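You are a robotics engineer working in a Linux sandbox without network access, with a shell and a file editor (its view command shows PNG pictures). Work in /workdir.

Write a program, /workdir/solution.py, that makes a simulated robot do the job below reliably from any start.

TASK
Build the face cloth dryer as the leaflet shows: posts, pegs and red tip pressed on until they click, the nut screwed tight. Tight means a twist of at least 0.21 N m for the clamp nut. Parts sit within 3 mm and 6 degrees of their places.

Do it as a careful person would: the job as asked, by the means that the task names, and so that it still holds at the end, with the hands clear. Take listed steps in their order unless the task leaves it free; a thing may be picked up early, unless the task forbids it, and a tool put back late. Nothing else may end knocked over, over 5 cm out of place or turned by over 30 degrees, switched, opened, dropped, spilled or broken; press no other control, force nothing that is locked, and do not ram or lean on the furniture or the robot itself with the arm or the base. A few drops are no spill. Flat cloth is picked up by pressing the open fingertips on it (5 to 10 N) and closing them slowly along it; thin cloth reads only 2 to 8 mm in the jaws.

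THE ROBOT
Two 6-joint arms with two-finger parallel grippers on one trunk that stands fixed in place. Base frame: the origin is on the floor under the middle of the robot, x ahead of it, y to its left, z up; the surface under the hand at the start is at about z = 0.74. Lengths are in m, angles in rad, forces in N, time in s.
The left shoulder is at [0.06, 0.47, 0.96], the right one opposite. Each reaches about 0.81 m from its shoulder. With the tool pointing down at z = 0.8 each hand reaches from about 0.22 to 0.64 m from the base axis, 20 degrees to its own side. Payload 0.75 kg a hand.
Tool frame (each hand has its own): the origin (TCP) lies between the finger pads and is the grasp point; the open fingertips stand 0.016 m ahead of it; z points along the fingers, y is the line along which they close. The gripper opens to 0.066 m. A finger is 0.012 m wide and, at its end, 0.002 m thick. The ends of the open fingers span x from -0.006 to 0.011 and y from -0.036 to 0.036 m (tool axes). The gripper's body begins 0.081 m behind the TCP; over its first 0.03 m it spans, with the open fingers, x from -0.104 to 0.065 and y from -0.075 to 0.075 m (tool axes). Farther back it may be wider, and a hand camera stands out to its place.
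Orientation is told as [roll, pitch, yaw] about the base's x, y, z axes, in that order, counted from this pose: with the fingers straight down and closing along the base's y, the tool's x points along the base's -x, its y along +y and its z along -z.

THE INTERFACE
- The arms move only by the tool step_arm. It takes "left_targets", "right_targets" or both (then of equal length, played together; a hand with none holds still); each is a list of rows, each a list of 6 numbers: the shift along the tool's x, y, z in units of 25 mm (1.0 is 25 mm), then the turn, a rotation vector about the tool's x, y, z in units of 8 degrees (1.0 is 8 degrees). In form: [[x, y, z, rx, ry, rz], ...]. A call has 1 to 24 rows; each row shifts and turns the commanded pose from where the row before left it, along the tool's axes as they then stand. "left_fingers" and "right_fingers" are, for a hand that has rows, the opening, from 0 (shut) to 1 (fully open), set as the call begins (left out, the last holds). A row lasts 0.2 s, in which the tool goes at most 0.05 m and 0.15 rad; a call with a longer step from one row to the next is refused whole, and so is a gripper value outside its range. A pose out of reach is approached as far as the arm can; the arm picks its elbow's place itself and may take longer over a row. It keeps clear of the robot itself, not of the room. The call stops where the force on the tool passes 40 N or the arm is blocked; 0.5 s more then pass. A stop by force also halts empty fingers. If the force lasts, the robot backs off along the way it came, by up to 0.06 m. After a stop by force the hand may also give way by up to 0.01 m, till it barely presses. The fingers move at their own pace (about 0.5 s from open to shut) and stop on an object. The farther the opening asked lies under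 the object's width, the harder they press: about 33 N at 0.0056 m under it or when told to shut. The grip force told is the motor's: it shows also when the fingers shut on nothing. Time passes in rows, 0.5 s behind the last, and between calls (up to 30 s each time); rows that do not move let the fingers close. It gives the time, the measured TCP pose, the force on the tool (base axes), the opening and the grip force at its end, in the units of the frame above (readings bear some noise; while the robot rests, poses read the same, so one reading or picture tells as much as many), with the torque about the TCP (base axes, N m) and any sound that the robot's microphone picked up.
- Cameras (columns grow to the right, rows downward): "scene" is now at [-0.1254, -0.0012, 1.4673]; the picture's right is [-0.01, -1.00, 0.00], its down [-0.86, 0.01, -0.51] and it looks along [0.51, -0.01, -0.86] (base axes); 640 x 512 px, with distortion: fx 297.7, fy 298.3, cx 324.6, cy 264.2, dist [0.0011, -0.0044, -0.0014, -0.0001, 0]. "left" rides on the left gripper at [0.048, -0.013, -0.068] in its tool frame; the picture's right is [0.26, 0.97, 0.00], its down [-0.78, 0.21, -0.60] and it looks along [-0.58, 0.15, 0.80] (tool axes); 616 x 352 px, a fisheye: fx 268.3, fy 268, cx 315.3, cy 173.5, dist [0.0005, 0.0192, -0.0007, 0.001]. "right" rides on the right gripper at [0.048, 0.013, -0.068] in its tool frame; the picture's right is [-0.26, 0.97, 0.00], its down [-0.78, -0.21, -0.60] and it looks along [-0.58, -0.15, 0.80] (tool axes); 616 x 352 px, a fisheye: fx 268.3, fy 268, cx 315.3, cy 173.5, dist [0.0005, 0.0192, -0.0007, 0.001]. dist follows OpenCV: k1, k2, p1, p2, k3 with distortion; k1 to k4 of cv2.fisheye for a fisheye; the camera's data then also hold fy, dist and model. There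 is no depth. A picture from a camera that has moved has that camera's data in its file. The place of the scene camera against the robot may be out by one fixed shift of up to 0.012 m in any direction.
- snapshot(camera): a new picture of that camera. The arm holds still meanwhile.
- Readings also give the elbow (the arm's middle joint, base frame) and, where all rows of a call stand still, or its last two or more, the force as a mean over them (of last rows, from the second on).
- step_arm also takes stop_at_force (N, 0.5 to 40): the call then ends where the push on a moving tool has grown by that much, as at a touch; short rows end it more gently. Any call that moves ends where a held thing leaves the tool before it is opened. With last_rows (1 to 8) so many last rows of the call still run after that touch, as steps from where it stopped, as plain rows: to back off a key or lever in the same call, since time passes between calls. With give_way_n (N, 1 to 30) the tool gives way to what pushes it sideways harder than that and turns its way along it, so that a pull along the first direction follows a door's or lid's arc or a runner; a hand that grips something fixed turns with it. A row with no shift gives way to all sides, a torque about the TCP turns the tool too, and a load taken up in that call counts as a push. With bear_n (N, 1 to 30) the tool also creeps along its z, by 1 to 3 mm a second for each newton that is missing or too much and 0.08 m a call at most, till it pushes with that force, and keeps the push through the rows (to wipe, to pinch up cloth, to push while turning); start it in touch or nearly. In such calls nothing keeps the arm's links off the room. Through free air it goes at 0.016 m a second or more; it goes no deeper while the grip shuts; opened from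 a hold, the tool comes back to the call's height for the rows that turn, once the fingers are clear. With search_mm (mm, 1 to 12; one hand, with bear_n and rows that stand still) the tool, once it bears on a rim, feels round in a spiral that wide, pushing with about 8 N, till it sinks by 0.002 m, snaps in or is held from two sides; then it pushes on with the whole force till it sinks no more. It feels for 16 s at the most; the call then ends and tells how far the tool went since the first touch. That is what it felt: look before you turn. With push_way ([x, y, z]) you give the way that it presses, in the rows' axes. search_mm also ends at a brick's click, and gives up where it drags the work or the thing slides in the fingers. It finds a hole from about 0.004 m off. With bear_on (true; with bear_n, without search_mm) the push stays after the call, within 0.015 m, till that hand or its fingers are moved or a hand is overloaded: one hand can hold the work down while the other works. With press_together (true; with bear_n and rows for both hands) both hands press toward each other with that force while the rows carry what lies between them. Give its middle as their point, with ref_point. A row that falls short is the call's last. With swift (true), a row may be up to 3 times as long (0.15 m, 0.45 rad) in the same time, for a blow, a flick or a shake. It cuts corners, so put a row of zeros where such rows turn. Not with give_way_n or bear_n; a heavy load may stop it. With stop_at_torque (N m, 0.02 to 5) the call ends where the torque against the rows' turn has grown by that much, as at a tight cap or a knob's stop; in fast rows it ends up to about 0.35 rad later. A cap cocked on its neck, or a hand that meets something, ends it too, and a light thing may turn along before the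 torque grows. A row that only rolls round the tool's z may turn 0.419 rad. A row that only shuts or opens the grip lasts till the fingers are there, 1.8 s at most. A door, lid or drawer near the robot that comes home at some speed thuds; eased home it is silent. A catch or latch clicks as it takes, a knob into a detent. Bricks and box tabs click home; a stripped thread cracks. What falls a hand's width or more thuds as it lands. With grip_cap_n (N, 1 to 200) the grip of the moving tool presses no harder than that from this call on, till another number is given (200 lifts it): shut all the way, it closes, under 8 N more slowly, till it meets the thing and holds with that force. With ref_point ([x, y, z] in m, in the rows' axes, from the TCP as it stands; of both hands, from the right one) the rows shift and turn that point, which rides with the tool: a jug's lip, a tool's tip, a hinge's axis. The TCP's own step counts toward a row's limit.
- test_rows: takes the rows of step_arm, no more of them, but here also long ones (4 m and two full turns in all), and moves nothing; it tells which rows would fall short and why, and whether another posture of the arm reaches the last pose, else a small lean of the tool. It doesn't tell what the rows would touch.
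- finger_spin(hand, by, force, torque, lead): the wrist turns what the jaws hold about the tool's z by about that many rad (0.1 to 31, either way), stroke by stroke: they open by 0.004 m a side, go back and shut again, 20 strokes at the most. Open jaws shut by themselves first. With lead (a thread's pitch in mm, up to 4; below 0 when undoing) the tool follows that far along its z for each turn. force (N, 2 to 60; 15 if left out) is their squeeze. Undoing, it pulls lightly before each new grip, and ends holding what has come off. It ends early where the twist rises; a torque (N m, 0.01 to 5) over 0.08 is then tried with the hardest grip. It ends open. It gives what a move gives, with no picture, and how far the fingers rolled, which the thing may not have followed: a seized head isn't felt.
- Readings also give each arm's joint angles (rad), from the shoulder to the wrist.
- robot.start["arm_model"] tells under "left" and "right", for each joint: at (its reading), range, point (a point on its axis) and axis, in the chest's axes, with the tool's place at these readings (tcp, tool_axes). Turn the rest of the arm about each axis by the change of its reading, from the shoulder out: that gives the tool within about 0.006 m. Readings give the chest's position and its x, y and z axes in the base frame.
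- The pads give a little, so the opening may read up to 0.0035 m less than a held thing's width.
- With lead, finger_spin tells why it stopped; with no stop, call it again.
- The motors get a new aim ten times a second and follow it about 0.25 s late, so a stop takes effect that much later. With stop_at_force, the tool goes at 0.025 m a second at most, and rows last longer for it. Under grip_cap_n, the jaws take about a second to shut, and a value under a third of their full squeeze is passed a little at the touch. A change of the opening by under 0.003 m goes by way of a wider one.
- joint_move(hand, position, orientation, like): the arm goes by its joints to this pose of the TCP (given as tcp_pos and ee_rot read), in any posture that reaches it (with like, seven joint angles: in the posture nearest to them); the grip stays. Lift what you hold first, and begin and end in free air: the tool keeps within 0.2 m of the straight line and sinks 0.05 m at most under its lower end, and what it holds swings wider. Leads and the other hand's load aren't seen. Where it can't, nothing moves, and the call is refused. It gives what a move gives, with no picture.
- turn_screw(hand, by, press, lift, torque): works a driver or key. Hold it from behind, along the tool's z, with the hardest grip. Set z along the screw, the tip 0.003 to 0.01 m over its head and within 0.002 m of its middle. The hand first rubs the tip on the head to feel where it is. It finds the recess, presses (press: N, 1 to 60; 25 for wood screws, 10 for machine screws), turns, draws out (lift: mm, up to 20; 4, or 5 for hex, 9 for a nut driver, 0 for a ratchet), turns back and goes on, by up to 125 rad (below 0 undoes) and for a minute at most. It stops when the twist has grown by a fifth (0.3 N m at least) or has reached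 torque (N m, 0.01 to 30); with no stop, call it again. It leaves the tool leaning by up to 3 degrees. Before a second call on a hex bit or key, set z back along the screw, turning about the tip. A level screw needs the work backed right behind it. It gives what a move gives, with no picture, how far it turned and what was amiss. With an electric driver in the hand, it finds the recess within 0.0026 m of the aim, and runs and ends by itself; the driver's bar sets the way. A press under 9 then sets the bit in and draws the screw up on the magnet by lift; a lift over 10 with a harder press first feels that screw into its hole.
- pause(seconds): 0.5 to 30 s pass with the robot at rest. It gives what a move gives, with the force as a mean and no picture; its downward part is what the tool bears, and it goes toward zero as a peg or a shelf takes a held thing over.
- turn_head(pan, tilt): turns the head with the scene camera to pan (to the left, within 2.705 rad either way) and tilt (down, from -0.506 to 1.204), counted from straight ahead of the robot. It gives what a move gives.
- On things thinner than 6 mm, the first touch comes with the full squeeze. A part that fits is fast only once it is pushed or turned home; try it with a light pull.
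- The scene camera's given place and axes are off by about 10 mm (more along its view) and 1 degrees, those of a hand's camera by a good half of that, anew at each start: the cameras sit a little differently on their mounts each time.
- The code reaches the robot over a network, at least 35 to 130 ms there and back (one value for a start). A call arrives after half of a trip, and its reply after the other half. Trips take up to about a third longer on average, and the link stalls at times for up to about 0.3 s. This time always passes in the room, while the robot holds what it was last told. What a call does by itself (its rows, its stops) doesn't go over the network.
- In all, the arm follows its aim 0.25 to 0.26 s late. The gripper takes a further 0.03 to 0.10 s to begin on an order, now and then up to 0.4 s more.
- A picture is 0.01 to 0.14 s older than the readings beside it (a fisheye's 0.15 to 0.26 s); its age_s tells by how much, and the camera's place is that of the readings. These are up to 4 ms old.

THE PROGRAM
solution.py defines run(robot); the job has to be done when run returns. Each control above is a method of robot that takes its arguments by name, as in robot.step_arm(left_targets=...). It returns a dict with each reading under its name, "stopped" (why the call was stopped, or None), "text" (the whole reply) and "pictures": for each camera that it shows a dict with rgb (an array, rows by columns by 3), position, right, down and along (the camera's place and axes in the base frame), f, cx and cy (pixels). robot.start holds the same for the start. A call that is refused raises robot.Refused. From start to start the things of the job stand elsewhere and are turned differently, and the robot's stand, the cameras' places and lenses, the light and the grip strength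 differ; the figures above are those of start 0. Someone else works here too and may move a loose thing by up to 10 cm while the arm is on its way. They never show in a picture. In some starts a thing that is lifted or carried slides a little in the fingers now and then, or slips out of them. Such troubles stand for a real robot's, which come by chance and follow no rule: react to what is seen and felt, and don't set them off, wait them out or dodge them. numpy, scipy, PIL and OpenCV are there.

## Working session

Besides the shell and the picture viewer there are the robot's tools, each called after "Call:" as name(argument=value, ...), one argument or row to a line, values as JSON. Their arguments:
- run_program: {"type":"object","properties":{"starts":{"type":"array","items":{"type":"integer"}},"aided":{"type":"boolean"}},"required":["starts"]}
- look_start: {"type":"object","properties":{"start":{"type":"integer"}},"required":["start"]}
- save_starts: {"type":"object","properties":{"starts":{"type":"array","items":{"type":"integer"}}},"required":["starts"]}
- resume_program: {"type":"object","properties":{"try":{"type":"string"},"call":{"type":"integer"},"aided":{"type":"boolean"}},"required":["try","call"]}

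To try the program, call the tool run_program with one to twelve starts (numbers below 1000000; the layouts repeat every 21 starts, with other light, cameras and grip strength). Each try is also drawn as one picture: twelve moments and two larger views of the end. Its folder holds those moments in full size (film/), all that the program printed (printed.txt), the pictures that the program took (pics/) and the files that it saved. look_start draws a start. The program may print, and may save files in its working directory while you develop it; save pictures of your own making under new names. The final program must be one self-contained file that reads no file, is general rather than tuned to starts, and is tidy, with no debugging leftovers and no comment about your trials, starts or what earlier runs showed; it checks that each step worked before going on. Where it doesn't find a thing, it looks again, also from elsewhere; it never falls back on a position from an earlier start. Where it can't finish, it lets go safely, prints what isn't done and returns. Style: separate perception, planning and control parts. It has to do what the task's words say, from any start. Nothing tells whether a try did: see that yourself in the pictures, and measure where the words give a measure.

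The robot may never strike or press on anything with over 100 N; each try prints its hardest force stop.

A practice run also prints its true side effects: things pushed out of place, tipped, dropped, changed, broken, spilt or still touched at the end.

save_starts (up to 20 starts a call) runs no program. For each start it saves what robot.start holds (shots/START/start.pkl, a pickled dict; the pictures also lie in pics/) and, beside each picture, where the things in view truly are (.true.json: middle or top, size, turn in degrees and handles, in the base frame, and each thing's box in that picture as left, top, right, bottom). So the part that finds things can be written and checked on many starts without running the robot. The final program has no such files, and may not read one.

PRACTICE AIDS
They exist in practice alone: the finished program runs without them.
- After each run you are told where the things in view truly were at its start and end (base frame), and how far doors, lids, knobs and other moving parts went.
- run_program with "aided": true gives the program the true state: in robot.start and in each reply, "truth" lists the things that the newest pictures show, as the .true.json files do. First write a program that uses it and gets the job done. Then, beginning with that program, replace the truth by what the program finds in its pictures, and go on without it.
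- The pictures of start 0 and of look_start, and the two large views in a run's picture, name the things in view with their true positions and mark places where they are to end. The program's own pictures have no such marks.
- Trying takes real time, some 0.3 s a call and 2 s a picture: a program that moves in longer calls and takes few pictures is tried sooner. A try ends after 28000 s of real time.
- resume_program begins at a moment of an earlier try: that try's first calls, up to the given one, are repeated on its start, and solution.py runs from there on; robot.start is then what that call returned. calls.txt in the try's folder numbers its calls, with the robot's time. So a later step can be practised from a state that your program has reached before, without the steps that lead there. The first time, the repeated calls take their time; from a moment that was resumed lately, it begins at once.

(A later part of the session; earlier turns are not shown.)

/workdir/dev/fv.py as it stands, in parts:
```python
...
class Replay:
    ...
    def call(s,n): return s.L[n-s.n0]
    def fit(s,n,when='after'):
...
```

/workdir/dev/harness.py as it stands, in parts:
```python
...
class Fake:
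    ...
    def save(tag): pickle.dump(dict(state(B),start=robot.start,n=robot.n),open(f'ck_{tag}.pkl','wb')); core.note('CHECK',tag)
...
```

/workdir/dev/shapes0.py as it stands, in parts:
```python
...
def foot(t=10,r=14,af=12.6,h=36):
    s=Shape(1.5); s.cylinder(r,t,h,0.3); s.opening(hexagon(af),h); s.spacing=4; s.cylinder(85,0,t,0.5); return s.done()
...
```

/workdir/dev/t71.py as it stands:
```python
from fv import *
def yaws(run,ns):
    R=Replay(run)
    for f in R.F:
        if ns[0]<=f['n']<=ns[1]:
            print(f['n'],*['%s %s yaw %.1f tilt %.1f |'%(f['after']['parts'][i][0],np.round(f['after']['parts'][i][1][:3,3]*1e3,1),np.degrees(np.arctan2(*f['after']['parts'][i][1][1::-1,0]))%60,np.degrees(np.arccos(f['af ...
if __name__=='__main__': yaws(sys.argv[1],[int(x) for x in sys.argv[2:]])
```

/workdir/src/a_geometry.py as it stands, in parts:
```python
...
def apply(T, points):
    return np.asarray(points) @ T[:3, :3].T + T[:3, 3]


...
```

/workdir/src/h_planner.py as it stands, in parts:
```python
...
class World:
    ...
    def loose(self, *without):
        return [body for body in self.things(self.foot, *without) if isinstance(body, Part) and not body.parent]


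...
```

View /workdir/v/b.png

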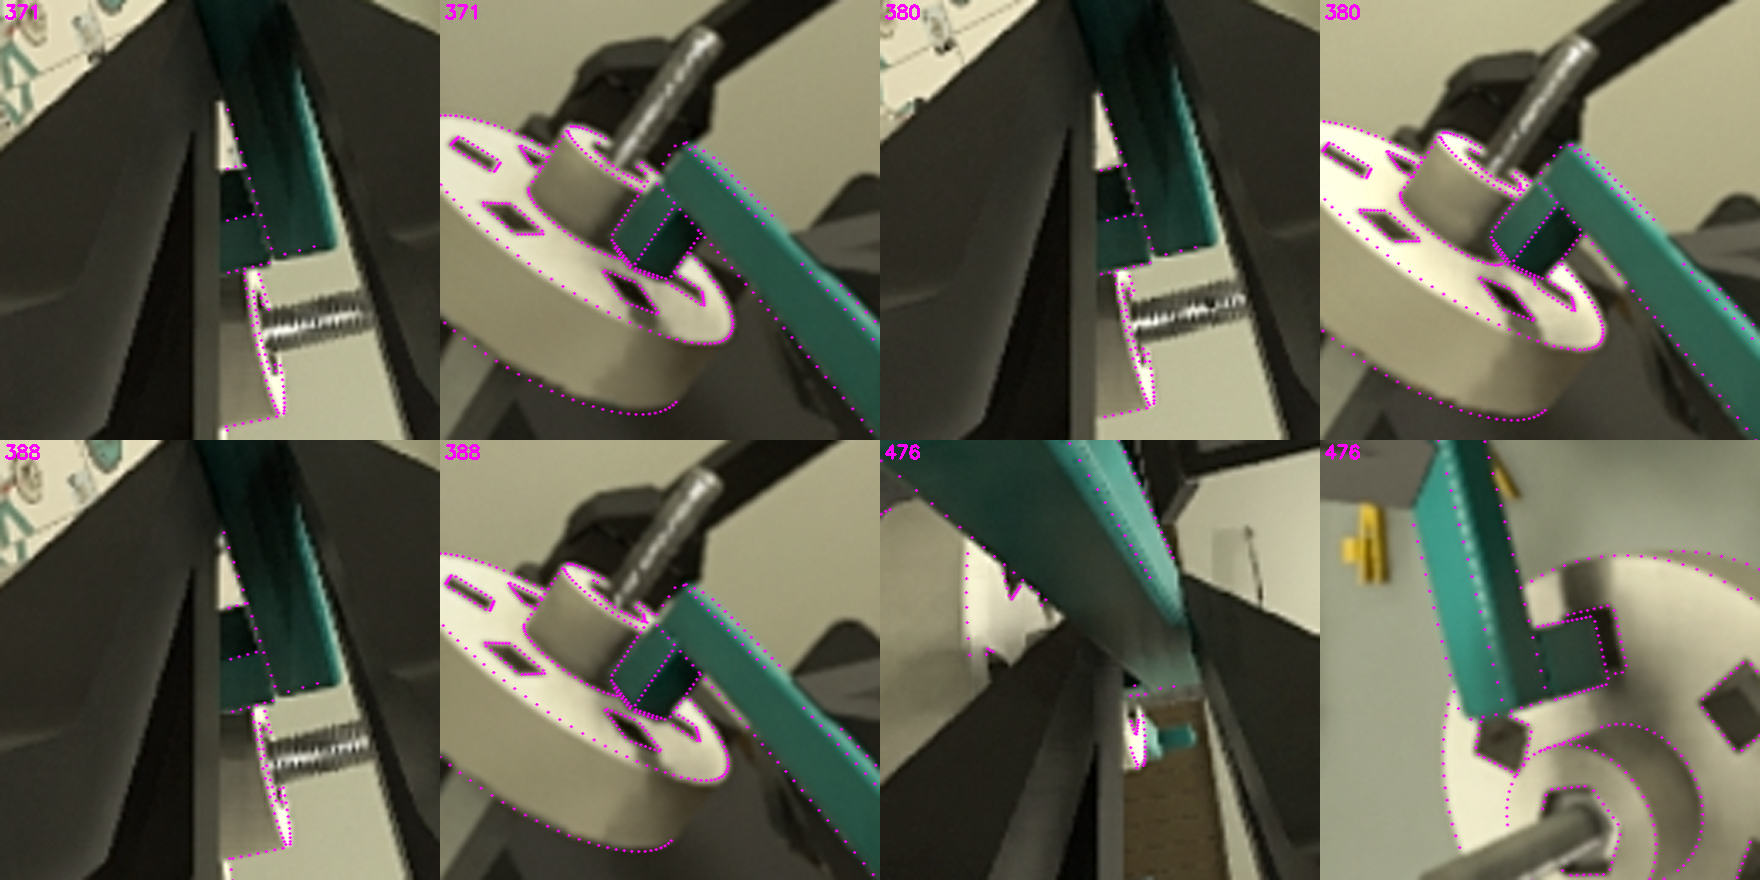

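```bash
cd /workdir/dev; grep -l "arm_shape" *.py | tr '\n' ' '; ls -t *.py | head -30 | tr '\n' ' '; f=$(grep -l "arm_shape" *.py | xargs ls -t | head -1); echo; echo $f; cat $f | head -60; grep -h "RESULT arm" ../runs/02[1-5]*/notes.txt
```

```text
t15.py t18.py t81.py t80.py t71.py jn.py fake.py mock.py e82.py e81.py e80.py t70.py t67.py t66.py t65.py t64.py t63.py t62.py t61.py jd.py plot.py t60.py sum.py harness.py pk.py t52.py top.py sr.py sf.py t51.py t50.py sw.py 
t18.py
from core import *
S=shots('../runs/005_start0'); R=rigs_of(S[0]['r'])
for h,(e,w) in pickle.load(open('rig0b.pkl','rb')).items(): R[h].errors=e; R[h].white=w
P=[pic_of(s,R) for s in S]
F=pickle.load(open('found0.pkl','rb'))
def groups(name,build,col,ids,poses,n=4,pre=((8,5,3),(3,2,1.5))):
    G=[];ims=[]
    for T in poses:
        b=Body(name,build(),col,T); ps=best_pictures([P[i] for i in ids],b,n); ps=[p for p in ps if np.linalg.norm(p.pose[:3,3]-b.middle)<.25]
        if not ps: continue
        Fit(ps,{b:spread(4,8)}).run(*pre)
        G.append(dict(T=b.pose,obs=[(p,np.eye(4),np.eye(4),None,()) for p in ps],cov=spread(3,5)))
    return G
def show(build,par,G,k=2):
    return [draw(o[0],[Body('',build(**par),None,g['T'])],300,'auto') for g in G for o in g['obs'][:k]]
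ims=[]
if __name__=='__main__':
    G=groups('peg',peg_shape,'yellow',range(24,42),[T for n,T in F if n=='peg'][2:]); par=dims(peg_shape,defaults(peg_shape),G); ims+=show(peg_shape,par,G)[:6]
    print([g['T'][2,3] for g in G])
    G=groups('arm',arm_shape,'teal',range(24,42),[F[i][1] for i in (10,11,13,14)]); par=dims(arm_shape,defaults(arm_shape),G); ims+=show(arm_shape,par,G,1)
    print([g['T'][2,3] for g in G])
    G=groups('nut',nut_shape,'dark',(13,14),[shift(.357,.389,.74)]); par=dims(nut_shape,defaults(nut_shape),G); ims+=show(nut_shape,par,G); print(G[0]['T'][:3,3])
    G=groups('tip',tip_shape,'red',(8,9,10,11,12),[shift(.563,.107,.748)]); par=dims(tip_shape,defaults(tip_shape),G); ims+=show(tip_shape,par,G); print(G[0]['T'][:3,3])
    G=groups('foot',foot_shape,'dark',(21,22,23),[F[2][1]]); par=dims(foot_shape,defaults(foot_shape),G); ims+=show(foot_shape,par,G,1); print(G[0]['T'][:3,3])
    mosaic(ims,5,'../v/a.png')
[534 873s 78c]   RESULT arm True clicks 0 [ 0.7 -0.6  0.8 -0.2  2.7  0.2]
[424 649s 69c]   RESULT arm True clicks 0 [ 0.8 -1.   0.4 -1.5  2.2 -0. ]
[476 722s 74c]   RESULT arm True clicks 0 [ 0.3 -0.5  0.6  2.1  2.8  0.1]
[699 1120s 88c]   RESULT arm True clicks 0 [ 0.5 -0.9  2.5 -3.8  3.2  2. ]
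[733 1177s 92c]   RESULT arm True clicks 0 [-0.   0.   0.3 -1.1  2.7 -0.4]
[451 629s 57c]   RESULT arm True clicks 0 [ 1.  -0.3  1.8 -0.3  1.8 -0.5]
[496 698s 61c]   RESULT arm True clicks 0 [ 0.7  0.9  0.2  0.5  2.5 -0.2]
[442 724s 84c]   RESULT arm True clicks 0 [0.9 0.8 3.  2.1 2.6 0.4]
[452 738s 84c]   RESULT arm True clicks 0 [ 0.8  0.2  0.7  1.9  1.6 -1.3]
[487 804s 94c]   RESULT arm True clicks 0 [0.4 0.  0.6 0.3 2.5 0.6]
[493 779s 98c]   RESULT arm True clicks 0 [ 0.9  0.5  1.3  4.4  2.  -0.3]
[541 863s 107c]   RESULT arm True clicks 0 [ 1.   0.3  0.5 -3.5  2.7 -0.2]
```

```bash
cd /workdir/dev; for s in 2 4 5; do python jn.py 025_start$s dish "short post" coupler "threaded post" hub cover | cut -c1-230; done; grep -n "foot\|!!\|tidy" ../runs/025_start2/notes.txt | head -40 | cut -c1-150
```

```text
025_start2
  964 dish (.71 .73) H0.1,-0.9,28.1 T0.3,0.4,23.5 |4: 0.6,0.5,18.4 |4: -0.3,0.4,10.5 |4: -0.6,0.4,1.1 |8: -0.3,0.8,-0.7 => True 0.5,0.1,-0.2
  994 short p (.73 .86) H0.2,0.6,26.3 T0.0,0.5,22.4 |4: -0.7,3.9,11.0 SNAP |4: -0.8,2.2,2.0 => True 0.6,-1.2,1.3
  1025 coupler (.72 .93) H0.8,0.7,19.3 T-0.3,-0.3,15.0 |4: -1.3,-0.6,9.0 SNAP |4: -0.7,-0.1,-0.2 => True -0.8,-0.3,-0.5
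  1056 threade (.77 .82) H-0.4,-0.7,20.6 T-0.4,2.8,17.9 |4: -0.1,1.6,16.7 |9: -0.7,-0.5,15.7
  1065 threade (.76 .91) H-0.2,0.1,20.6 T0.2,0.7,16.3 |4: -0.9,-2.3,7.5 SNAP |4: -0.8,0.1,-1.1 => True -0.0,0.1,0.5
  1101 hub (.7 .89) H0.7,0.1,38.3 T-0.5,-1.0,33.7 |4: -0.6,-1.0,33.1 |9: 4.3,2.4,12.8 |4: 2.4,0.7,-0.8 |8: 1.8,0.5,-0.9 => True -1.1,-0.8,-0.3
   !!the arm is not where it was seen
025_start4
  212 dish (.8 .) H-0.0,-0.1,28.4 T-0.2,-0.6,22.5 |4: 1.8,-0.8,13.1 |4: 1.4,-0.7,-0.3 |8: 1.3,-0.8,-0.4 => True 0.2,-0.1,-0.1
  240 short p (.73 .88) H-0.2,0.1,26.5 T-0.6,-0.2,21.3 |4: 0.4,-4.0,9.4 SNAP |4: -0.3,0.1,0.6 => True 0.2,0.5,1.1
  273 coupler (.73 .92) H0.1,0.0,20.2 T-0.6,-0.9,15.0 |4: -0.2,-0.7,15.0 SNAP |9: 2.5,1.6,-0.6 |4: 1.7,1.0,-0.6 => True 2.0,1.2,0.4
  306 threade (.79 .8) H-0.7,-1.5,18.0 T-0.5,0.9,15.5 |4: -0.6,-0.6,10.3 SNAP |4: -0.4,-0.2,-0.4 => True -0.1,0.0,0.8
  339 hub (.75 .82) H-0.4,0.2,37.4 T-0.1,0.4,29.3 |4: 0.1,0.2,23.0 |4: 0.2,0.2,8.0 |4: -0.3,-0.2,1.2 |8: -0.2,-0.2,1.1 => True 0.1,0.3,0.1
  511 cover (.71 .72) H0.3,0.5,30.8 T0.5,0.4,30.8 |4: 0.3,0.5,30.7 |9: -0.8,0.7,30.5
  518 cover (.66 .7) H-0.1,-0.4,31.1 T0.3,0.1,30.5 |4: -0.9,-0.4,30.5 |9: -1.1,-0.9,30.5
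  526 cover (.65 .71) H0.1,-0.3,30.7 T0.3,-0.4,30.6 |4: -0.3,-1.5,30.8 |9: -0.9,-1.5,30.4
  536 cover (.69 .7) H0.2,-0.4,30.9 T0.4,-0.8,30.7 |4: -0.3,-1.3,30.7 |9: -1.3,-1.2,30.1
  546 cover (.67 .7) H-1.4,-0.6,31.1 T-1.0,-0.2,30.8 |4: -1.4,-0.9,30.8 |9: -1.6,-0.6,29.3
  556 cover (.64 .7) H-0.0,0.0,31.1 T-0.3,-0.1,31.0 |4: -0.7,0.4,31.0 |9: -0.1,0.0,30.9 !!the right arm cannot reach there
  575 cover (.72 .77) H-1.3,-0.4,30.8 T-1.3,-0.7,30.7 |4: -1.2,-0.3,30.6 |9: -1.2,0.1,30.5
  585 cover (.68 .75) H1.0,-0.3,28.2 T0.8,-0.5,23.9 |4: 2.1,-0.3,17.5 |4: 1.9,-0.0,3.6 |4: 1.8,-1.3,1.4 |8: 1.5,-0.4,1.5 => True 0.6,-0.4,1.7
025_start5
   !!the dish slipped out of the left 
  158 dish (.69 .73) H-1.4,-0.7,29.3 T-0.4,-0.3,24.2 |4: -2.0,-0.4,23.9 |9: -0.9,-0.5,20.9
  168 dish (.71 .69) H0.2,-0.6,28.7 T-0.9,1.2,22.6 |4: 1.1,2.4,17.8 |4: -0.2,2.5,10.8 |4: -1.0,2.4,3.5 |4: -1.0,2.5,0.0 |8: -1.0,2.2,-2.2 => True -0.2,-0.3,-0.6
  200 short p (.71 .87) H-0.3,0.1,24.7 T-0.8,-2.4,23.2 |4: 0.5,-0.0,15.4 |4: 0.3,0.6,3.1 SNAP |4: -0.1,-0.3,0.8 => True -0.4,-0.1,0.9
  234 coupler (.63 .8) H-0.2,0.1,19.9 T1.2,0.3,15.7 |4: 1.4,1.5,14.2 |9: 1.2,1.6,13.3
  242 coupler (.63 .78) H-0.1,0.4,19.3 T1.6,0.4,15.6 |4: 0.1,1.2,14.5 |9: 0.9,1.3,13.7
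  250 coupler (.67 .78) H-0.0,0.3,19.2 T0.5,0.0,15.5 |4: 0.7,0.6,14.3 |9: 0.9,0.8,13.3
  259 coupler (.66 .71) H-0.1,-0.0,20.8 T1.9,0.5,19.9 |4: -0.3,-0.6,12.5 SNAP |9: -0.5,-0.3,7.6 |4: 1.9,1.1,5.8 => True 0.1,0.4,-1.0
  292 threade (.78 .82) H0.5,1.2,20.2 T0.1,0.6,15.0 |4: -0.4,-3.5,6.4 SNAP |4: 0.1,-0.2,-0.9 => True -0.1,-0.3,0.8
  325 hub (.67 .89) H0.0,0.2,39.0 T-0.2,-0.6,34.8 |4: -0.7,-1.2,34.6 |9: 0.8,-0.7,34.4
  332 hub (.68 .88) H0.0,-0.2,38.7 T-0.9,-0.8,35.1 |4: -0.2,-0.7,34.8 |9: 0.2,-0.1,34.6
  342 hub (.68 .87) H-1.6,-1.2,38.3 T0.3,-0.2,35.3 |4: 0.1,1.4,26.5 |4: -0.1,1.7,14.1 |4: -0.5,1.6,1.5 |8: -0.2,1.2,1.0 => True -0.1,0.4,0.2
  572 cover (.63 .84) H1.4,0.3,29.9 T-0.4,0.5,24.9 |4: 0.1,0.3,15.7 |4: 1.5,0.8,1.3 |8: 0.2,0.3,-0.4 => True 1.3,-0.2,3.4
   |4: 0.5,0.5,2.0 |8: 0.9,0.4,1.8 => True 0.2,0.3,2.8
   |4: -0.3,1.1,2.3 |8: -0.2,0.8,2.0 => True -0.1,0.2,3.8
   !!the cover slipped out of the left
   !!no cover is to be found
   !!no cover is to be found
   !!no cover is to be found
   !!no cover is to be found
   !!no cover is to be found
   !!no cover is to be found
3:[44 88s 49c]  tidy arm [ 0.348 -0.036  0.745] lane
6:[58 140s 51c]  tidy red tip [0.363 0.074 0.747] lane
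9:[76 168s 53c]   look foot 0.91 [ 0.1  0.5  0.5 -0.  -0.5  1.2]
10:[82 175s 53c]   grip foot right miss [-0.1  0.1 -1. ] width 29.9/29.2
12:[89 186s 53c]   foot 0.96 [0.362 0.053 0.741]
13:[94 196s 53c]   look foot 0.87 [-0.6 -0.2 -0.9 -0.4  0.3 -0.6]
14:[98 201s 53c]   grip foot left miss [ 0.5  0.3 -0.9] width 29.8/29.2
15:[106 210s 53c]   foot 0.81 [0.346 0.067 0.74 ]
16:[109 213s 54c]   look foot 0.86 [-0.1 -0.1 -0.  -0.1 -0.  -0.1]
17:[115 219s 54c]   grip foot left miss [ 2.1 -0.5  1.5] width 29.7/29.2
18:[123 228s 54c]   foot 0.79 [0.345 0.066 0.741]
19:[126 231s 54c]   look foot 0.87 [ 0.1  0.1 -0.5  0.   0.1 -0.7]
20:[130 236s 54c]   grip foot left miss [ 0.7  1.3 -0.5] width 29.6/29.2
21:[138 245s 54c]   foot 0.82 [0.346 0.067 0.74 ]
22:[141 247s 54c]   look foot 0.74 [ 0.2 -0.2 -0.1 -0.1  0.2  1.4]
23:[146 253s 54c]   grip foot left miss [ 1.  -0.2 -0.2] width 28.7/29.2
24:[154 262s 55c]   foot 0.75 [0.346 0.066 0.74 ]
25:[157 265s 55c]   look foot 0.85 [ 0.   0.2 -0.4  0.1 -0.1 -1.9]
26:[162 271s 55c]   grip foot left miss [ 0.8  0.5 -0.8] width 29.6/29.2
27:[170 280s 55c]   foot 0.84 [0.346 0.066 0.74 ]
28:[173 282s 55c]   look foot 0.82 [-0.   0.2 -0.1 -0.   0.1  0.3]
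29:[178 288s 55c]   grip foot left miss [-0.8  0.2 -0.5] width 29.7/29.2
30:[186 297s 55c]   foot 0.79 [0.346 0.066 0.74 ]
31:[189 299s 56c]   look foot 0.85 [ 0.1 -0.2 -0.   0.  -0.  -0.5]
32:[196 307s 56c]   grip foot left miss [ 1.1  0.2 -0.6] width 29.8/29.2
33:[204 316s 56c]   foot 0.83 [0.346 0.067 0.74 ]
35:[204 316s 56c] !! trying again: the foot could not be brought to its place
39:[206 320s 59c]  tidy nut [0.423 0.183 0.755] later inf
42:[224 350s 62c]   look foot 0.87 [-0.2 -0.3 -0.5  0.   0.   0.7]
43:[230 356s 62c]   grip foot left miss [ 1.3 -0.3  0.5] width 29.6/29.2
44:[238 365s 62c]   foot 0.79 [0.346 0.066 0.74 ]
45:[241 368s 62c]   look foot 0.85 [-0.1 -0.2 -0.2 -0.1  0.  -0. ]
46:[247 374s 62c]   grip foot left miss [ 0.3  0.9 -0. ] width 29.5/29.2
47:[255 383s 63c]   foot 0.79 [0.346 0.067 0.74 ]
48:[258 385s 63c]   look foot 0.88 [-0.2 -0.3 -0.2  0.   0.1 -1.4]
49:[263 391s 63c]   grip foot left miss [-0.4 -0.4 -0.4] width 29.7/29.2
50:[271 400s 63c]   foot 0.87 [0.346 0.067 0.74 ]
51:[274 403s 63c]   look foot 0.86 [-0.1  0.  -0.3 -0.1  0.  -0.3]
52:[280 409s 63c]   grip foot left miss [ 2.1 -0.2  0.7] width 29.8/29.2
53:[288 418s 63c]   foot 0.83 [0.345 0.066 0.74 ]
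```

```bash
cd /workdir/dev; grep -n "site" ../runs/025_start2/notes.txt | cut -c1-150; awk -F'[][ ]' '$2>=490 && $2<=520' ../runs/025_start4/notes.txt | cut -c1-170; python - <<'E'
from fv import *
R=Replay('025_start4')
print([f['n'] for f in R.F if 490<f['n']<600])
R=Replay('025_start2'); f,pics,b=R.fit(106); W=R.B.world
for B in (W.board,W.rack): print(B.name, np.round(apply(B.pose,B.shape.corners[-1])[:4,:2],3).tolist())
print(W.front_edge, [(p.name,np.round(p.middle,3)) for p in W.loose() if np.linalg.norm(p.middle-W.foot.middle)<.16])
E
python fv.py 025_start2 106 full=1 z=900 raw=1
```

```text
2:[44 88s 47c] site [0.338 0.061 0.74 ] from [ 0.493 -0.015  0.74 ] [0.495, 0.599]
38:[206 320s 56c] site [0.338 0.061 0.74 ] from [0.346 0.067 0.74 ] [0.495, 0.599]
70:[355 492s 66c] site [0.338 0.061 0.74 ] from [0.345 0.067 0.74 ] [0.495, 0.599]
99:[491 644s 72c] site [0.338 0.061 0.74 ] from [0.345 0.066 0.74 ] [0.495, 0.599]
128:[624 795s 80c] site [0.338 0.061 0.74 ] from [0.345 0.066 0.74 ] [0.495, 0.599]
157:[756 944s 87c] site [0.338 0.061 0.74 ] from [0.345 0.066 0.74 ] [0.495, 0.599]
186:[891 1097s 95c] site [0.338 0.061 0.74 ] from [0.345 0.065 0.74 ] [0.495, 0.599]
[490 810s 94c]   look cover 0.74 [ 0.1 -0.  -0.3  0.4 -0.4  0.9]
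[495 817s 94c]   grip cover right miss [-1.4  0.5 -0.6] width 37.1/36.4
[502 833s 94c]   joint [0.74 0.72] [-1.3 -0.2  1.1 -0.1 -0.4  1. ] [ 0.5 -0.5 -1.4  0.2 -0.5  4.5] astray [ 3.4  1.  62.2 -0.4  0.1 -3.4]
[505 835s 95c]   joint [0.68 0.68] [-0.   0.  -0.  -0.2 -0.4  0. ] [ 0.6 -1.5 -0.5 -0.  -0.1  0.7] astray [ 1.7 -0.6 46.  -0.5  0.3 -0.6]
[510 838s 95c]   joint [0.71 0.72] [-0.   0.1  0.1 -0.3 -0.1  0.2] [ 1.2 -1.3 -0.  -0.1 -0.1  0.2] astray [ 0.   1.  32.1 -0.1  0.4  0.1]
[511 840s 95c]   hover   [ 0.3  0.5 30.8 -0.1  0.3  0.1]
[512 841s 95c]   touch   [ 0.5  0.4 30.8 -0.2 -0.3  0.1]
[513 844s 95c]   push  4 [ 0.3  0.5 30.7 -0.  -0.9  0.2]
[514 847s 95c]   push  9 [-0.8  0.7 30.5 -0.  -0.7  0.2]
[517 848s 95c]   joint [0.66 0.7 ] [ 0.1  0.2 -0.   0.8 -1.2  1.2] [-0.6 -0.4 -0.  -0.2  0.4  0.7] astray [ 0.3 -0.4 34.9 -1.3 -1.6  0.4]
[518 850s 95c]   hover   [-0.1 -0.4 31.1 -0.2 -0.  -0. ]
[519 851s 95c]   touch   [ 0.3  0.1 30.5 -0.2 -0.7 -0. ]
[520 854s 95c]   push  4 [-0.9 -0.4 30.5 -0.2 -1.  -0. ]
[502, 505, 510, 517, 524, 532, 542, 552, 565, 568, 571, 581, 595]
board [[0.302, 0.151], [0.621, 0.152], [0.621, 0.421], [0.302, 0.42]]
rack [[0.305, -0.45], [0.622, -0.449], [0.621, -0.181], [0.304, -0.182]]
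0.25601966333348447 [('nut', array([0.423, 0.183, 0.755]))]
```

View /workdir/v/a.png

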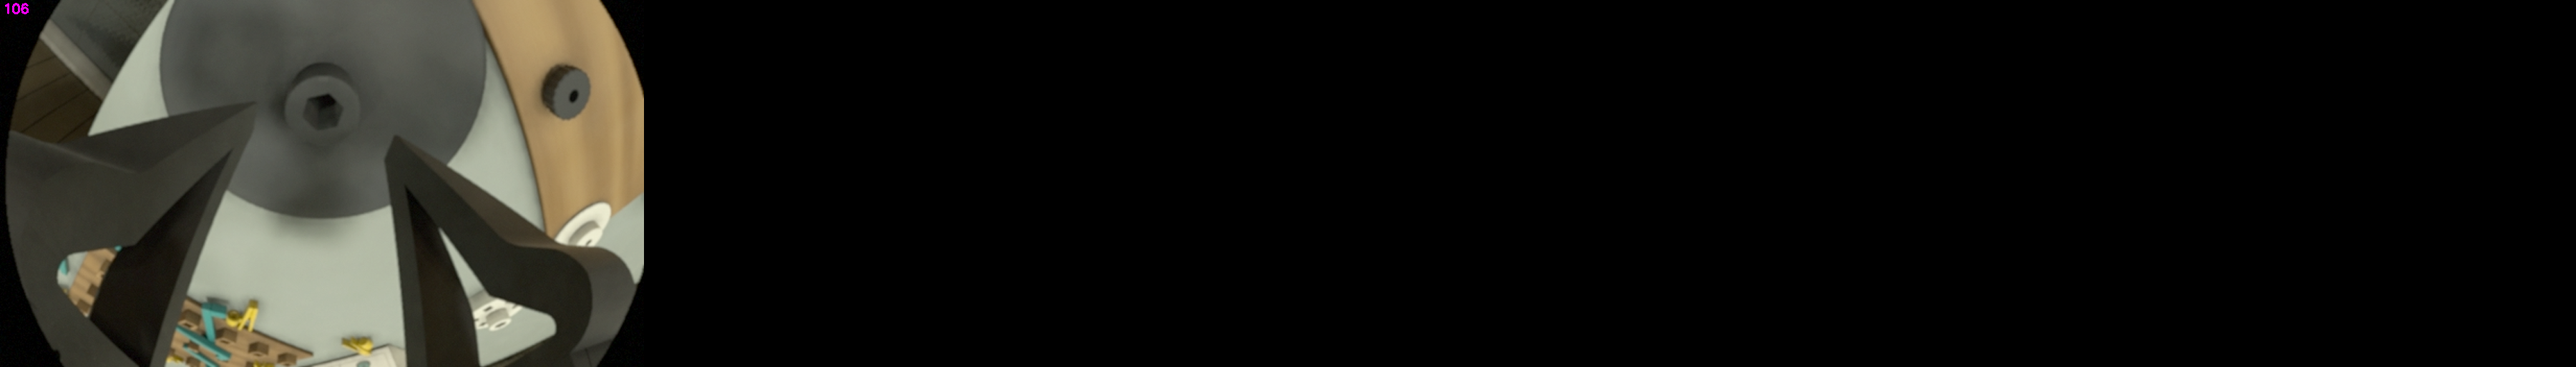

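```bash
cd /workdir/dev; python fv.py 025_start4 502 505 510 581 w=240 z=450 'at=[0,0,-10]' c=4 g=0.9; python t71.py 025_start4 480 620 | cut -c1-170
```

```text
487 arm [ 339.4 -117.1 1005.6] yaw 30.7 tilt 2.6 | hub [339.4 -88.6 985. ] yaw 30.1 tilt 0.1 | [0.65 0.86]
490 cover [ 443.2 -638.7  739.3] yaw 43.8 tilt 0.6 | [0.74]
502 cover [ 339.1  -87.6 1076.3] yaw 59.4 tilt 1.1 | threaded post [340.4 -88.2 892. ] yaw 32.8 tilt 1.1 | [0.74 0.72]
505 cover [ 340.1  -91.  1059.6] yaw 2.8 tilt 1.1 | threaded post [341.1 -89.6 891.5] yaw 33.5 tilt 1.2 | [0.68 0.68]
510 cover [ 339.1  -92.7 1045.6] yaw 3.7 tilt 0.8 | threaded post [342.3 -91.  891.5] yaw 33.7 tilt 1.2 | [0.71 0.72]
517 cover [ 341.1  -93.2 1048.4] yaw 4.8 tilt 2.7 | threaded post [341.7 -91.4 891.5] yaw 34.4 tilt 0.8 | [0.66 0.7 ]
524 cover [ 341.3  -94.6 1046.9] yaw 4.6 tilt 1.4 | threaded post [342.  -92.  891.5] yaw 34.0 tilt 1.1 | [0.65 0.71]
532 cover [ 341.8  -95.3 1046.9] yaw 4.2 tilt 2.0 | threaded post [342.3 -91.9 891.5] yaw 33.9 tilt 1.1 | [0.69 0.7 ]
542 cover [ 341.2  -95.  1045.6] yaw 5.3 tilt 2.3 | threaded post [341.8 -92.5 891.5] yaw 34.2 tilt 0.9 | [0.67 0.7 ]
552 cover [ 341.   -94.7 1044.7] yaw 4.4 tilt 9.9 | threaded post [340.4 -92.9 891.5] yaw 34.0 tilt 0.6 | [0.64 0.7 ]
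565 cover [ 339.4  -93.2 1069. ] yaw 18.5 tilt 1.2 | threaded post [339.9 -91.4 891.2] yaw 33.7 tilt 0.8 | [0.63 0.75]
568 cover [ 340.2  -92.6 1057.3] yaw 18.7 tilt 0.7 | threaded post [340.  -91.  891.7] yaw 34.0 tilt 0.8 | [0.66 0.7 ]
571 cover [ 340.3  -92.8 1044.4] yaw 17.6 tilt 0.8 | threaded post [339.7 -90.7 891.9] yaw 33.6 tilt 0.8 | [0.72 0.77]
581 cover [ 338.2  -91.7 1046. ] yaw 18.0 tilt 2.7 | threaded post [339.7 -90.  892.3] yaw 33.9 tilt 0.9 | [0.68 0.75]
595 cover [ 338.9  -90.2 1015.7] yaw 18.9 tilt 1.2 | threaded post [339.1 -89.9 892. ] yaw 34.0 tilt 0.4 | [0.7  0.77]
600 nut [ 464.7 -422.   747.1] yaw 2.3 tilt 3.0 | [0.76]
614 nut [ 340.6  -91.4 1065.8] yaw 19.3 tilt 0.4 | threaded post [339.8 -90.  890.9] yaw 34.4 tilt 0.4 | [0.66 0.77]
617 nut [ 338.5  -91.5 1057.6] yaw 19.5 tilt 0.3 | threaded post [340.  -89.2 890.4] yaw 34.2 tilt 0.5 | [0.69 0.84]
```

View /workdir/v/a.png

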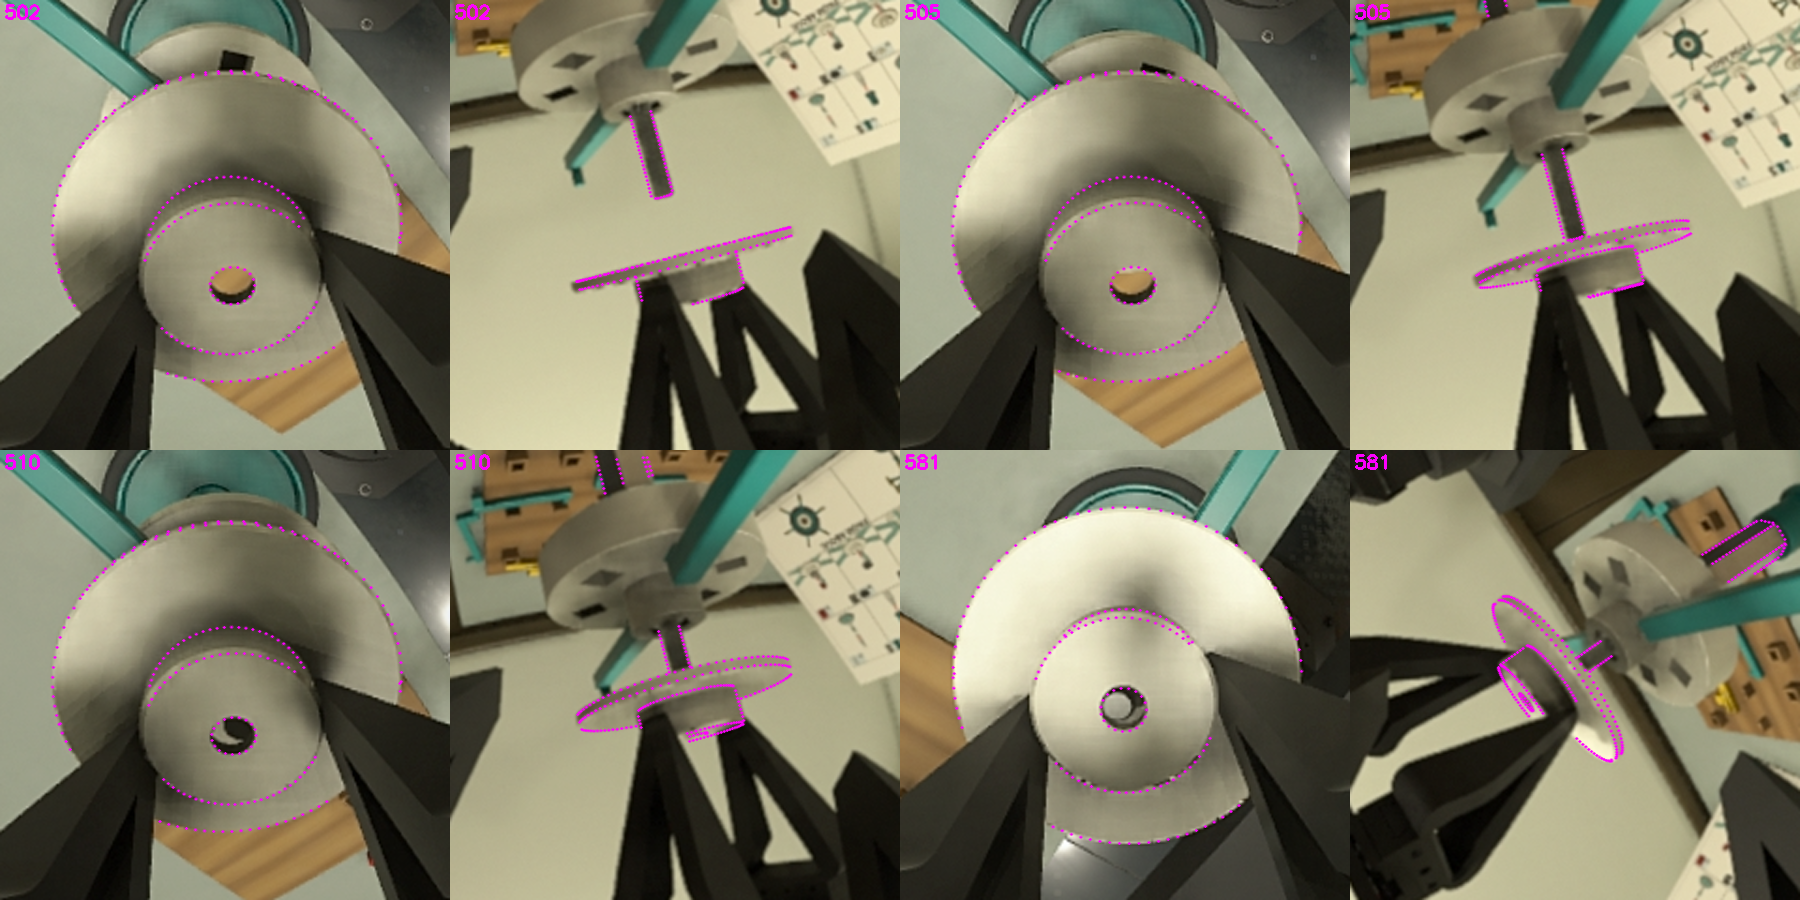

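```bash
cd /workdir/dev; grep -B6 -A8 "dish slipped" ../runs/025_start5/notes.txt | cut -c1-150; grep -h "slipped\|thud" ../runs/02[0-5]*/notes.txt | cut -c1-120 | head -40; grep -h "grip dish" ../runs/02[1-5]*/notes.txt | cut -c1-120; sed -n '/^class Finder/,$p' ../src/e_search.py
```

```text
[110 208s 51c]   foot 0.87 [0.35  0.069 0.741]
[110 208s 55c] CHECK foot
[110 208s 55c]  pick dish 0.02 left [[0.01, 0.12]]
[114 217s 55c]   look dish 0.86 [-0.1 -0.4 -0.  -0.3  0.3 -0.2]
[118 222s 55c]   grip dish left miss [ 0.3 -0.7 -1. ] width 38.9/40.6
[119 223s 55c] CHECK trouble119
[119 223s 55c] !! trying again: the dish slipped out of the left hand
[120 224s 55c]       step_arm ['stopped in row 2 (left hand): the held thing left the tool; the commanded pose is now the measured one']
[123 228s 56c]  board board 0.0008417086600236434 (np.float64(0.8277890358007908), 484) (np.float64(0.813240370345396), 482)
[123 228s 56c]  board rack 0.0005338123004546835 (np.float64(0.7842166178043527), 1449) (np.float64(0.791732408325931), 1449)
[123 228s 56c]  search ['dish'] [0.422 0.203] [0.702 0.483]
[136 262s 58c]  pick dish 0.02 left [[0.01, 0.12]]
[138 267s 58c]   look dish 0.85 [ 0.5 -0.3  0.1 -0.1  0.1 -0.5]
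[143 273s 58c]   grip dish left miss [-1.2 -0.9 -0.4] width 38.9/40.6
[151 285s 58c]   joint [0.68 0.72] [ 0.3 -0.4 -3.8  0.   0.2 -0. ] [ 1.   2.   0.3  1.  -0.1 -0.2] astray [ 1.7  1.5 39.9  0.6  0.3  0.1]
[558 852s 77c]       finger_spin ['heard: thud', 'fingers rolled: 2.443', 'strokes: 2', 'stopped: the grip shut on nothi
[559 853s 77c]   SPIN 6.3 ['heard: thud\nstops so far: 1\nfingers rolled: 2.443\nstrokes: 2\nstopped: the grip shut on n
[457 564s 57c] !! trying again: the dish slipped out of the left hand
[488 625s 59c] !! trying again: the dish slipped out of the left hand
[574 823s 66c]       finger_spin ['heard: thud', 'fingers rolled: 3.316', 'strokes: 2', 'stopped: the grip shut on nothi
[575 824s 66c]   SPIN 6.3 ['heard: thud\nfingers rolled: 3.316\nstrokes: 2\nstopped: the grip shut on nothing'] time: 82
[91 206s 39c]       step_arm ['heard: thud']
[119 223s 55c] !! trying again: the dish slipped out of the left hand
[608 948s 110c] !! trying again: the cover slipped out of the left hand
[215 418s 57c]   grip dish left miss [0.3 0.  1.7] width 39.1/40.6
[181 328s 53c]   grip dish left miss [-0.6  1.3  0.6] width 38.7/40.6
[195 342s 54c]   grip dish left miss [-0.5 -0.2  0.3] width 38.8/40.6
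[456 563s 57c]   grip dish left miss [-1.  -0.3  0.3] width 38.7/40.6
[486 623s 59c]   grip dish left miss [-0.3  0.  -0.2] width 38.7/40.6
[514 678s 61c]   grip dish left miss [-0.1  0.9 -0.2] width 39.0/40.6
[227 332s 44c]   grip dish left miss [-0.4 -1.3  0.7] width 39.0/40.6
[84 194s 39c]   grip dish left miss [1.7 0.8 2.1] width 38.1/40.6
[949 1170s 103c]   grip dish left miss [-1.8  0.  -0.9] width 38.9/40.6
[202 351s 65c]   grip dish left miss [-1.2 -0.3 -0.6] width 38.7/40.6
[118 222s 55c]   grip dish left miss [ 0.3 -0.7 -1. ] width 38.9/40.6
[143 273s 58c]   grip dish left miss [-1.2 -0.9 -0.4] width 38.9/40.6
[185 329s 53c]   grip dish left miss [-0.3 -0.2 -0.5] width 38.9/40.6
class Finder:
    """Finds loose things of one shape and colour in a few pictures.

    The pictures vote on which cells of space hold the colour, poses are tried against these cells,
    and the best ones are fitted to the edges in the pictures, which confirm them or not.
    """

    CELL = 1.5 * MM
    LIKELY, CERTAIN = 0.5, 0.65

    def __init__(self, pictures, known, table, rng):
        self.pictures, self.known, self.table, self.rng = pictures, list(known), table, rng

    def _weights(self, picture, points, pixels):
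        return picture.lookup(self._free[picture], pixels) * ramp(np.linalg.norm(points - picture.pose[:3, 3], axis=1), 0.75, 0.25)

    def _votes(self, colour, points, pictures):
        shows, sees = np.zeros(len(points)), np.zeros(len(points))
        for picture in pictures:
            pixels = picture.project(points)
            weight = self._weights(picture, points, pixels)
            sees += weight
            shows += weight * picture.lookup(picture.colour(colour), pixels)
        return (shows / (sees + 0.15)) ** 2

    def _patches(self, colour, low, high):
        """Boxes on the table over which the colour shows, the largest first."""
        plane = grid([*low, 0], [*high, 0], 4 * MM)[:, :, 0]
        layers = [self._votes(colour, plane.reshape(-1, 3) + EZ * (self.table + height * MM), self.pictures)
                  for height in (6, 16, 28)]
        marked = (np.max(layers, 0).reshape(plane.shape[:2]) > 0.4).astype(np.uint8)
        count, labels = cv2.connectedComponents(cv2.dilate(marked, np.ones((5, 5), np.uint8)))
        patches = [plane[(labels == i) & (marked > 0)] for i in range(1, count)]
        return sorted((patch for patch in patches if len(patch) > 4), key=len, reverse=True)

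    def _guesses(self, body, patch, upright):
        """The few distinct poses that best fill the patch's cells."""
        shape, rng = body.shape, self.rng
        cell = max(self.CELL, shape.radius / 25)
        low = np.r_[patch.min(0)[:2] - 0.02, self.table - 0.015]
        cells = grid(low, np.r_[patch.max(0)[:2] + 0.02, self.table + 0.07], cell)
        patch = patch + EZ * self.table
        pictures = sorted(self.pictures, key=lambda p: -self._weights(p, patch, p.project(patch)).sum())[:6]
        coarse = self._votes(body.colour, cells[::2, ::2, ::2].reshape(-1, 3), pictures) > 0.1
        near = binary_dilation(coarse.reshape(cells[::2, ::2, ::2].shape[:3]))
        near = near[np.ix_(*(np.arange(n) // 2 for n in cells.shape[:3]))]
        filled = np.zeros(near.shape)
        filled[near] = self._votes(body.colour, cells[near], pictures)
        filled[[0, -1]] = filled[:, [0, -1]] = filled[:, :, [0, -1]] = 0
        seeds = cells[(filled > 0.4) & (cells[..., 2] > self.table) & (cells[..., 2] < self.table + 0.05)]
        if len(seeds) < 5:
            return []
        inner, shell = shape.probes
        probes, ground = np.vstack([inner, shell]), ground_at(cells[:, :, 0], self.known, self.table)
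        worth = np.r_[np.full(len(inner), 1 / len(inner)), np.full(len(shell), -0.5 / len(shell))]

        def score(R, p):
            if len(p) > 2000:
                return np.concatenate([score(R[i:i + 2000], p[i:i + 2000]) for i in range(0, len(p), 2000)])
            at = probes @ R.transpose(0, 2, 1) + p[:, None]
            i, j, k = np.clip(((at - low) / cell + 0.5).astype(int), 0, np.array(filled.shape) - 1).transpose(2, 0, 1)
            lowest = (at[..., 2] - ground[i, j])[:, :len(inner)].min(1)
            astray = 0.3 * ramp(lowest, 0, -6 * MM) + 0.2 * ramp(lowest, 5 * MM, 20 * MM) + 3 * (p[:, 2] - self.table - 0.015)
            astray = astray + upright * (ramp(R[:, 2, 2], 0.95, 0.8) + 0.1 * ramp(R[:, 2, 2], 1, 0.95) ** 0.5)
            return filled[i, j, k] @ worth - astray

        count = 4000 if upright else 30000
        rests = shape.rests[:1] if upright else shape.rests
        R = rotations(rng.uniform(-np.pi, np.pi, (count, 1)) * EZ) @ rests[rng.integers(len(rests), size=count)]
        R = rotations(rng.normal(size=(count, 3)) * rng.choice([0, 0.1, 0.3], (count, 1))) @ R
        p = seeds[rng.integers(len(seeds), size=count)] - (R @ inner[rng.integers(len(inner), size=count), :, None])[..., 0]
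        scores = score(R, p)
        for keep, size in ((500, 5), (350, 4), (250, 3), (180, 2), (120, 1.5), (90, 1), (70, 0.7)):
            keep //= 4 if upright else 1
            best = np.argsort(-scores)[:keep]
            steps = rng.normal(size=(keep, 24, 6)) * size * MM * (rng.random((keep, 24, 6)) < 0.5)
            steps[:, 0] = 0
            turns = (steps[..., 3:] * shape.turn_scale).reshape(-1, 3)
            R, p = R[best].repeat(24, 0) @ rotations(turns), p[best].repeat(24, 0) + steps[..., :3].reshape(-1, 3)
            scores = score(R, p)
            winners = scores.reshape(keep, 24).argmax(1) + 24 * np.arange(keep)
            R, p, scores = R[winners], p[winners], scores[winners]
        guesses = []
        for i in np.argsort(-scores):
            pose = frame(R[i], p[i]) @ shift(*-shape.middle)
            if scores[i] > max(0.3, scores.max() - 0.15) and all(shape.differs(pose, other) for other in guesses):
                guesses.append(pose)
        return guesses[:3]

    def _confirmed(self, body, guesses):
        """The best of the guesses once fitted to the edges, and the share of these that the pictures confirm."""
        trials = [body.moved(pose) for pose in guesses]
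        pictures = best_pictures(self.pictures, trials[0], 4)
        judge, jitters = Judge(pictures, trials[0], self.known), [picture.jitter for picture in pictures]
        for trial in trials:
            Fit(pictures, {trial: spread(4, 5 if body.kind.stands else 8)}, self.known, steady=True).run((5, 3), (2.5, 2, 1.5, 1.2))
            judge.reconsider(trial)
        trials.append(body.moved(guesses[0]))
        Fit(pictures, {trials[-1]: spread(3, 5)}, self.known, steady=True).lock_on(self.rng).run((), (1.2,))
        best = trials[judge.merits(trials).argmax()]
        Fit(pictures, {best: spread(1, 2)}, self.known, jitter=3).run((), (2, 1.5, 1.2))
        share, count = support(pictures, best, self.known)
        for picture, jitter in zip(pictures, jitters):
            picture.jitter = jitter
        return share * min(1, count / 40), best.pose

    def find(self, bodies, low, high, upright=False):
        """Give poses to as many of these like bodies as show between two corners."""
        waiting, weak, colour = list(bodies), [], bodies[0].colour
        self._free = {picture: picture.clear & ~covered(picture, picture.other_hands) for picture in self.pictures}
        self._mask(self.known, colour)
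        patches = self._patches(colour, low, high)
        while patches and waiting:
            patch, body = patches.pop(0), waiting[0]
            guesses = self._guesses(body, patch, upright) if len(patch) * (4 * MM) ** 2 > 0.25 * body.shape.least_shadow else []
            share, pose = self._confirmed(body, guesses) if guesses else (0, None)
            if share < self.CERTAIN:
                weak.append((share, pose))
                continue
            self._take(waiting, pose)
            rest = patch[body.shape.distance(apply(inv(pose), np.c_[patch[:, :2], np.full(len(patch), body.middle[2])])) > 6 * MM]
            if len(rest) > 4:
                patches.insert(0, rest)
        for share, pose in sorted(weak, key=lambda trial: -trial[0]):
            if waiting and share > self.LIKELY:
                self._take(waiting, pose)

    def _mask(self, bodies, colour):
        """Leave out the pixels that known bodies explain, or in which they may hide the colour."""
        for picture, free in self._free.items():
            free &= ~covered(picture, [body for body in bodies if body.colour in (colour, "white", None) or colour not in TINTS])
            free &= ~covered(picture, bodies, 1) | (picture.colour(colour) > 0.5)

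    def _take(self, waiting, pose):
        body = waiting.pop(0)
        body.pose = pose
        self.known.append(body)
        self._mask([body], body.colour)


def best_pictures(pictures, body, count):
    """The pictures that show most of the body, and largest."""
    points = apply(body.pose, body.shape.probes[0] + body.shape.middle)
    worth = [p.lookup(p.clear, p.project(points)).mean() ** 2 / np.linalg.norm(p.pose[:3, 3] - body.middle)
             for p in pictures]
    return [pictures[i] for i in np.argsort(worth)[::-1][:count] if worth[i] > 0]
```

```bash
cd /workdir/dev; python fv.py 025_start5 114 151 w=200 z=500 'at=[0,0,12]' c=3 g=0.8 raw=1; cp ../v/a.png ../v/b.png;  python fv.py 025_start5 114 151 w=200 z=500 'at=[0,0,12]' c=3 g=0.8; python -c "
from PIL import Image
a,b=Image.open('../v/b.png'),Image.open('../v/a.png'); c=Image.new('RGB',(a.width,a.height*2)); c.paste(a); c.paste(b,(0,a.height)); c.save('../v/a.png')"; sed -n 118,122p ../runs/025_start5/calls.txt | cut -c1-250
python - <<'E'
from fv import *
R=Replay('025_start5')
for n in range(115,121):
    r=R.call(n)[2]; print(n,R.call(n)[0],r['left_tcp_pos'],r['left_ee_rot'],r['left_opening'],r['left_grasp_force'],r['left_force'])
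for n in range(142,146):
    r=R.call(n)[2]; print(n,R.call(n)[0],r['left_tcp_pos'],r['left_ee_rot'],r['left_opening'],r['left_grasp_force'],r['left_force'])
E
```

```text
118 221.7 s step_arm
119 223.3 s step_arm
120 224.2 s step_arm
121 225.0 s joint_move
122 228.5 s step_arm
115 step_arm [0.5633, 0.3425, 0.7864] [-0.037, -0.192, -0.106] 0.0499 0.1 [-8.5, 1.5, 2.8]
116 step_arm [0.5653, 0.3421, 0.7751] [-0.037, -0.192, -0.106] 0.0499 0.1 [-8.6, 1.1, 3.1]
117 joint_move [0.5645, 0.3425, 0.775] [-0.037, -0.189, -0.106] 0.0499 0.1 [-2.4, 0.3, -2.2]
118 step_arm [0.5641, 0.3436, 0.7754] [-0.031, -0.185, -0.098] 0.0389 23.8 [-4.7, 0.8, 0.7]
119 step_arm [0.5649, 0.3432, 0.8153] [-0.035, -0.19, -0.098] 0.0 11.2 [0.5, 0.2, -5.8]
120 step_arm [0.5634, 0.3443, 0.8196] [-0.033, -0.187, -0.098] 0.0 11.2 [-9.1, 1.8, 2.2]
142 step_arm [0.5657, 0.3404, 0.7743] [-0.038, -0.189, -0.092] 0.0496 0.1 [-7.5, 2.1, 4.0]
143 step_arm [0.5673, 0.3404, 0.7744] [-0.038, -0.192, -0.092] 0.0389 23.1 [-10.4, 2.4, 2.6]
144 step_arm [0.5672, 0.3404, 0.8116] [-0.038, -0.187, -0.092] 0.0389 22.6 [2.6, -0.1, -7.1]
145 step_arm [0.4897, 0.0833, 0.8749] [-0.457, -0.356, -0.023] 0.0382 21.8 [9.9, -7.3, -3.8]
```

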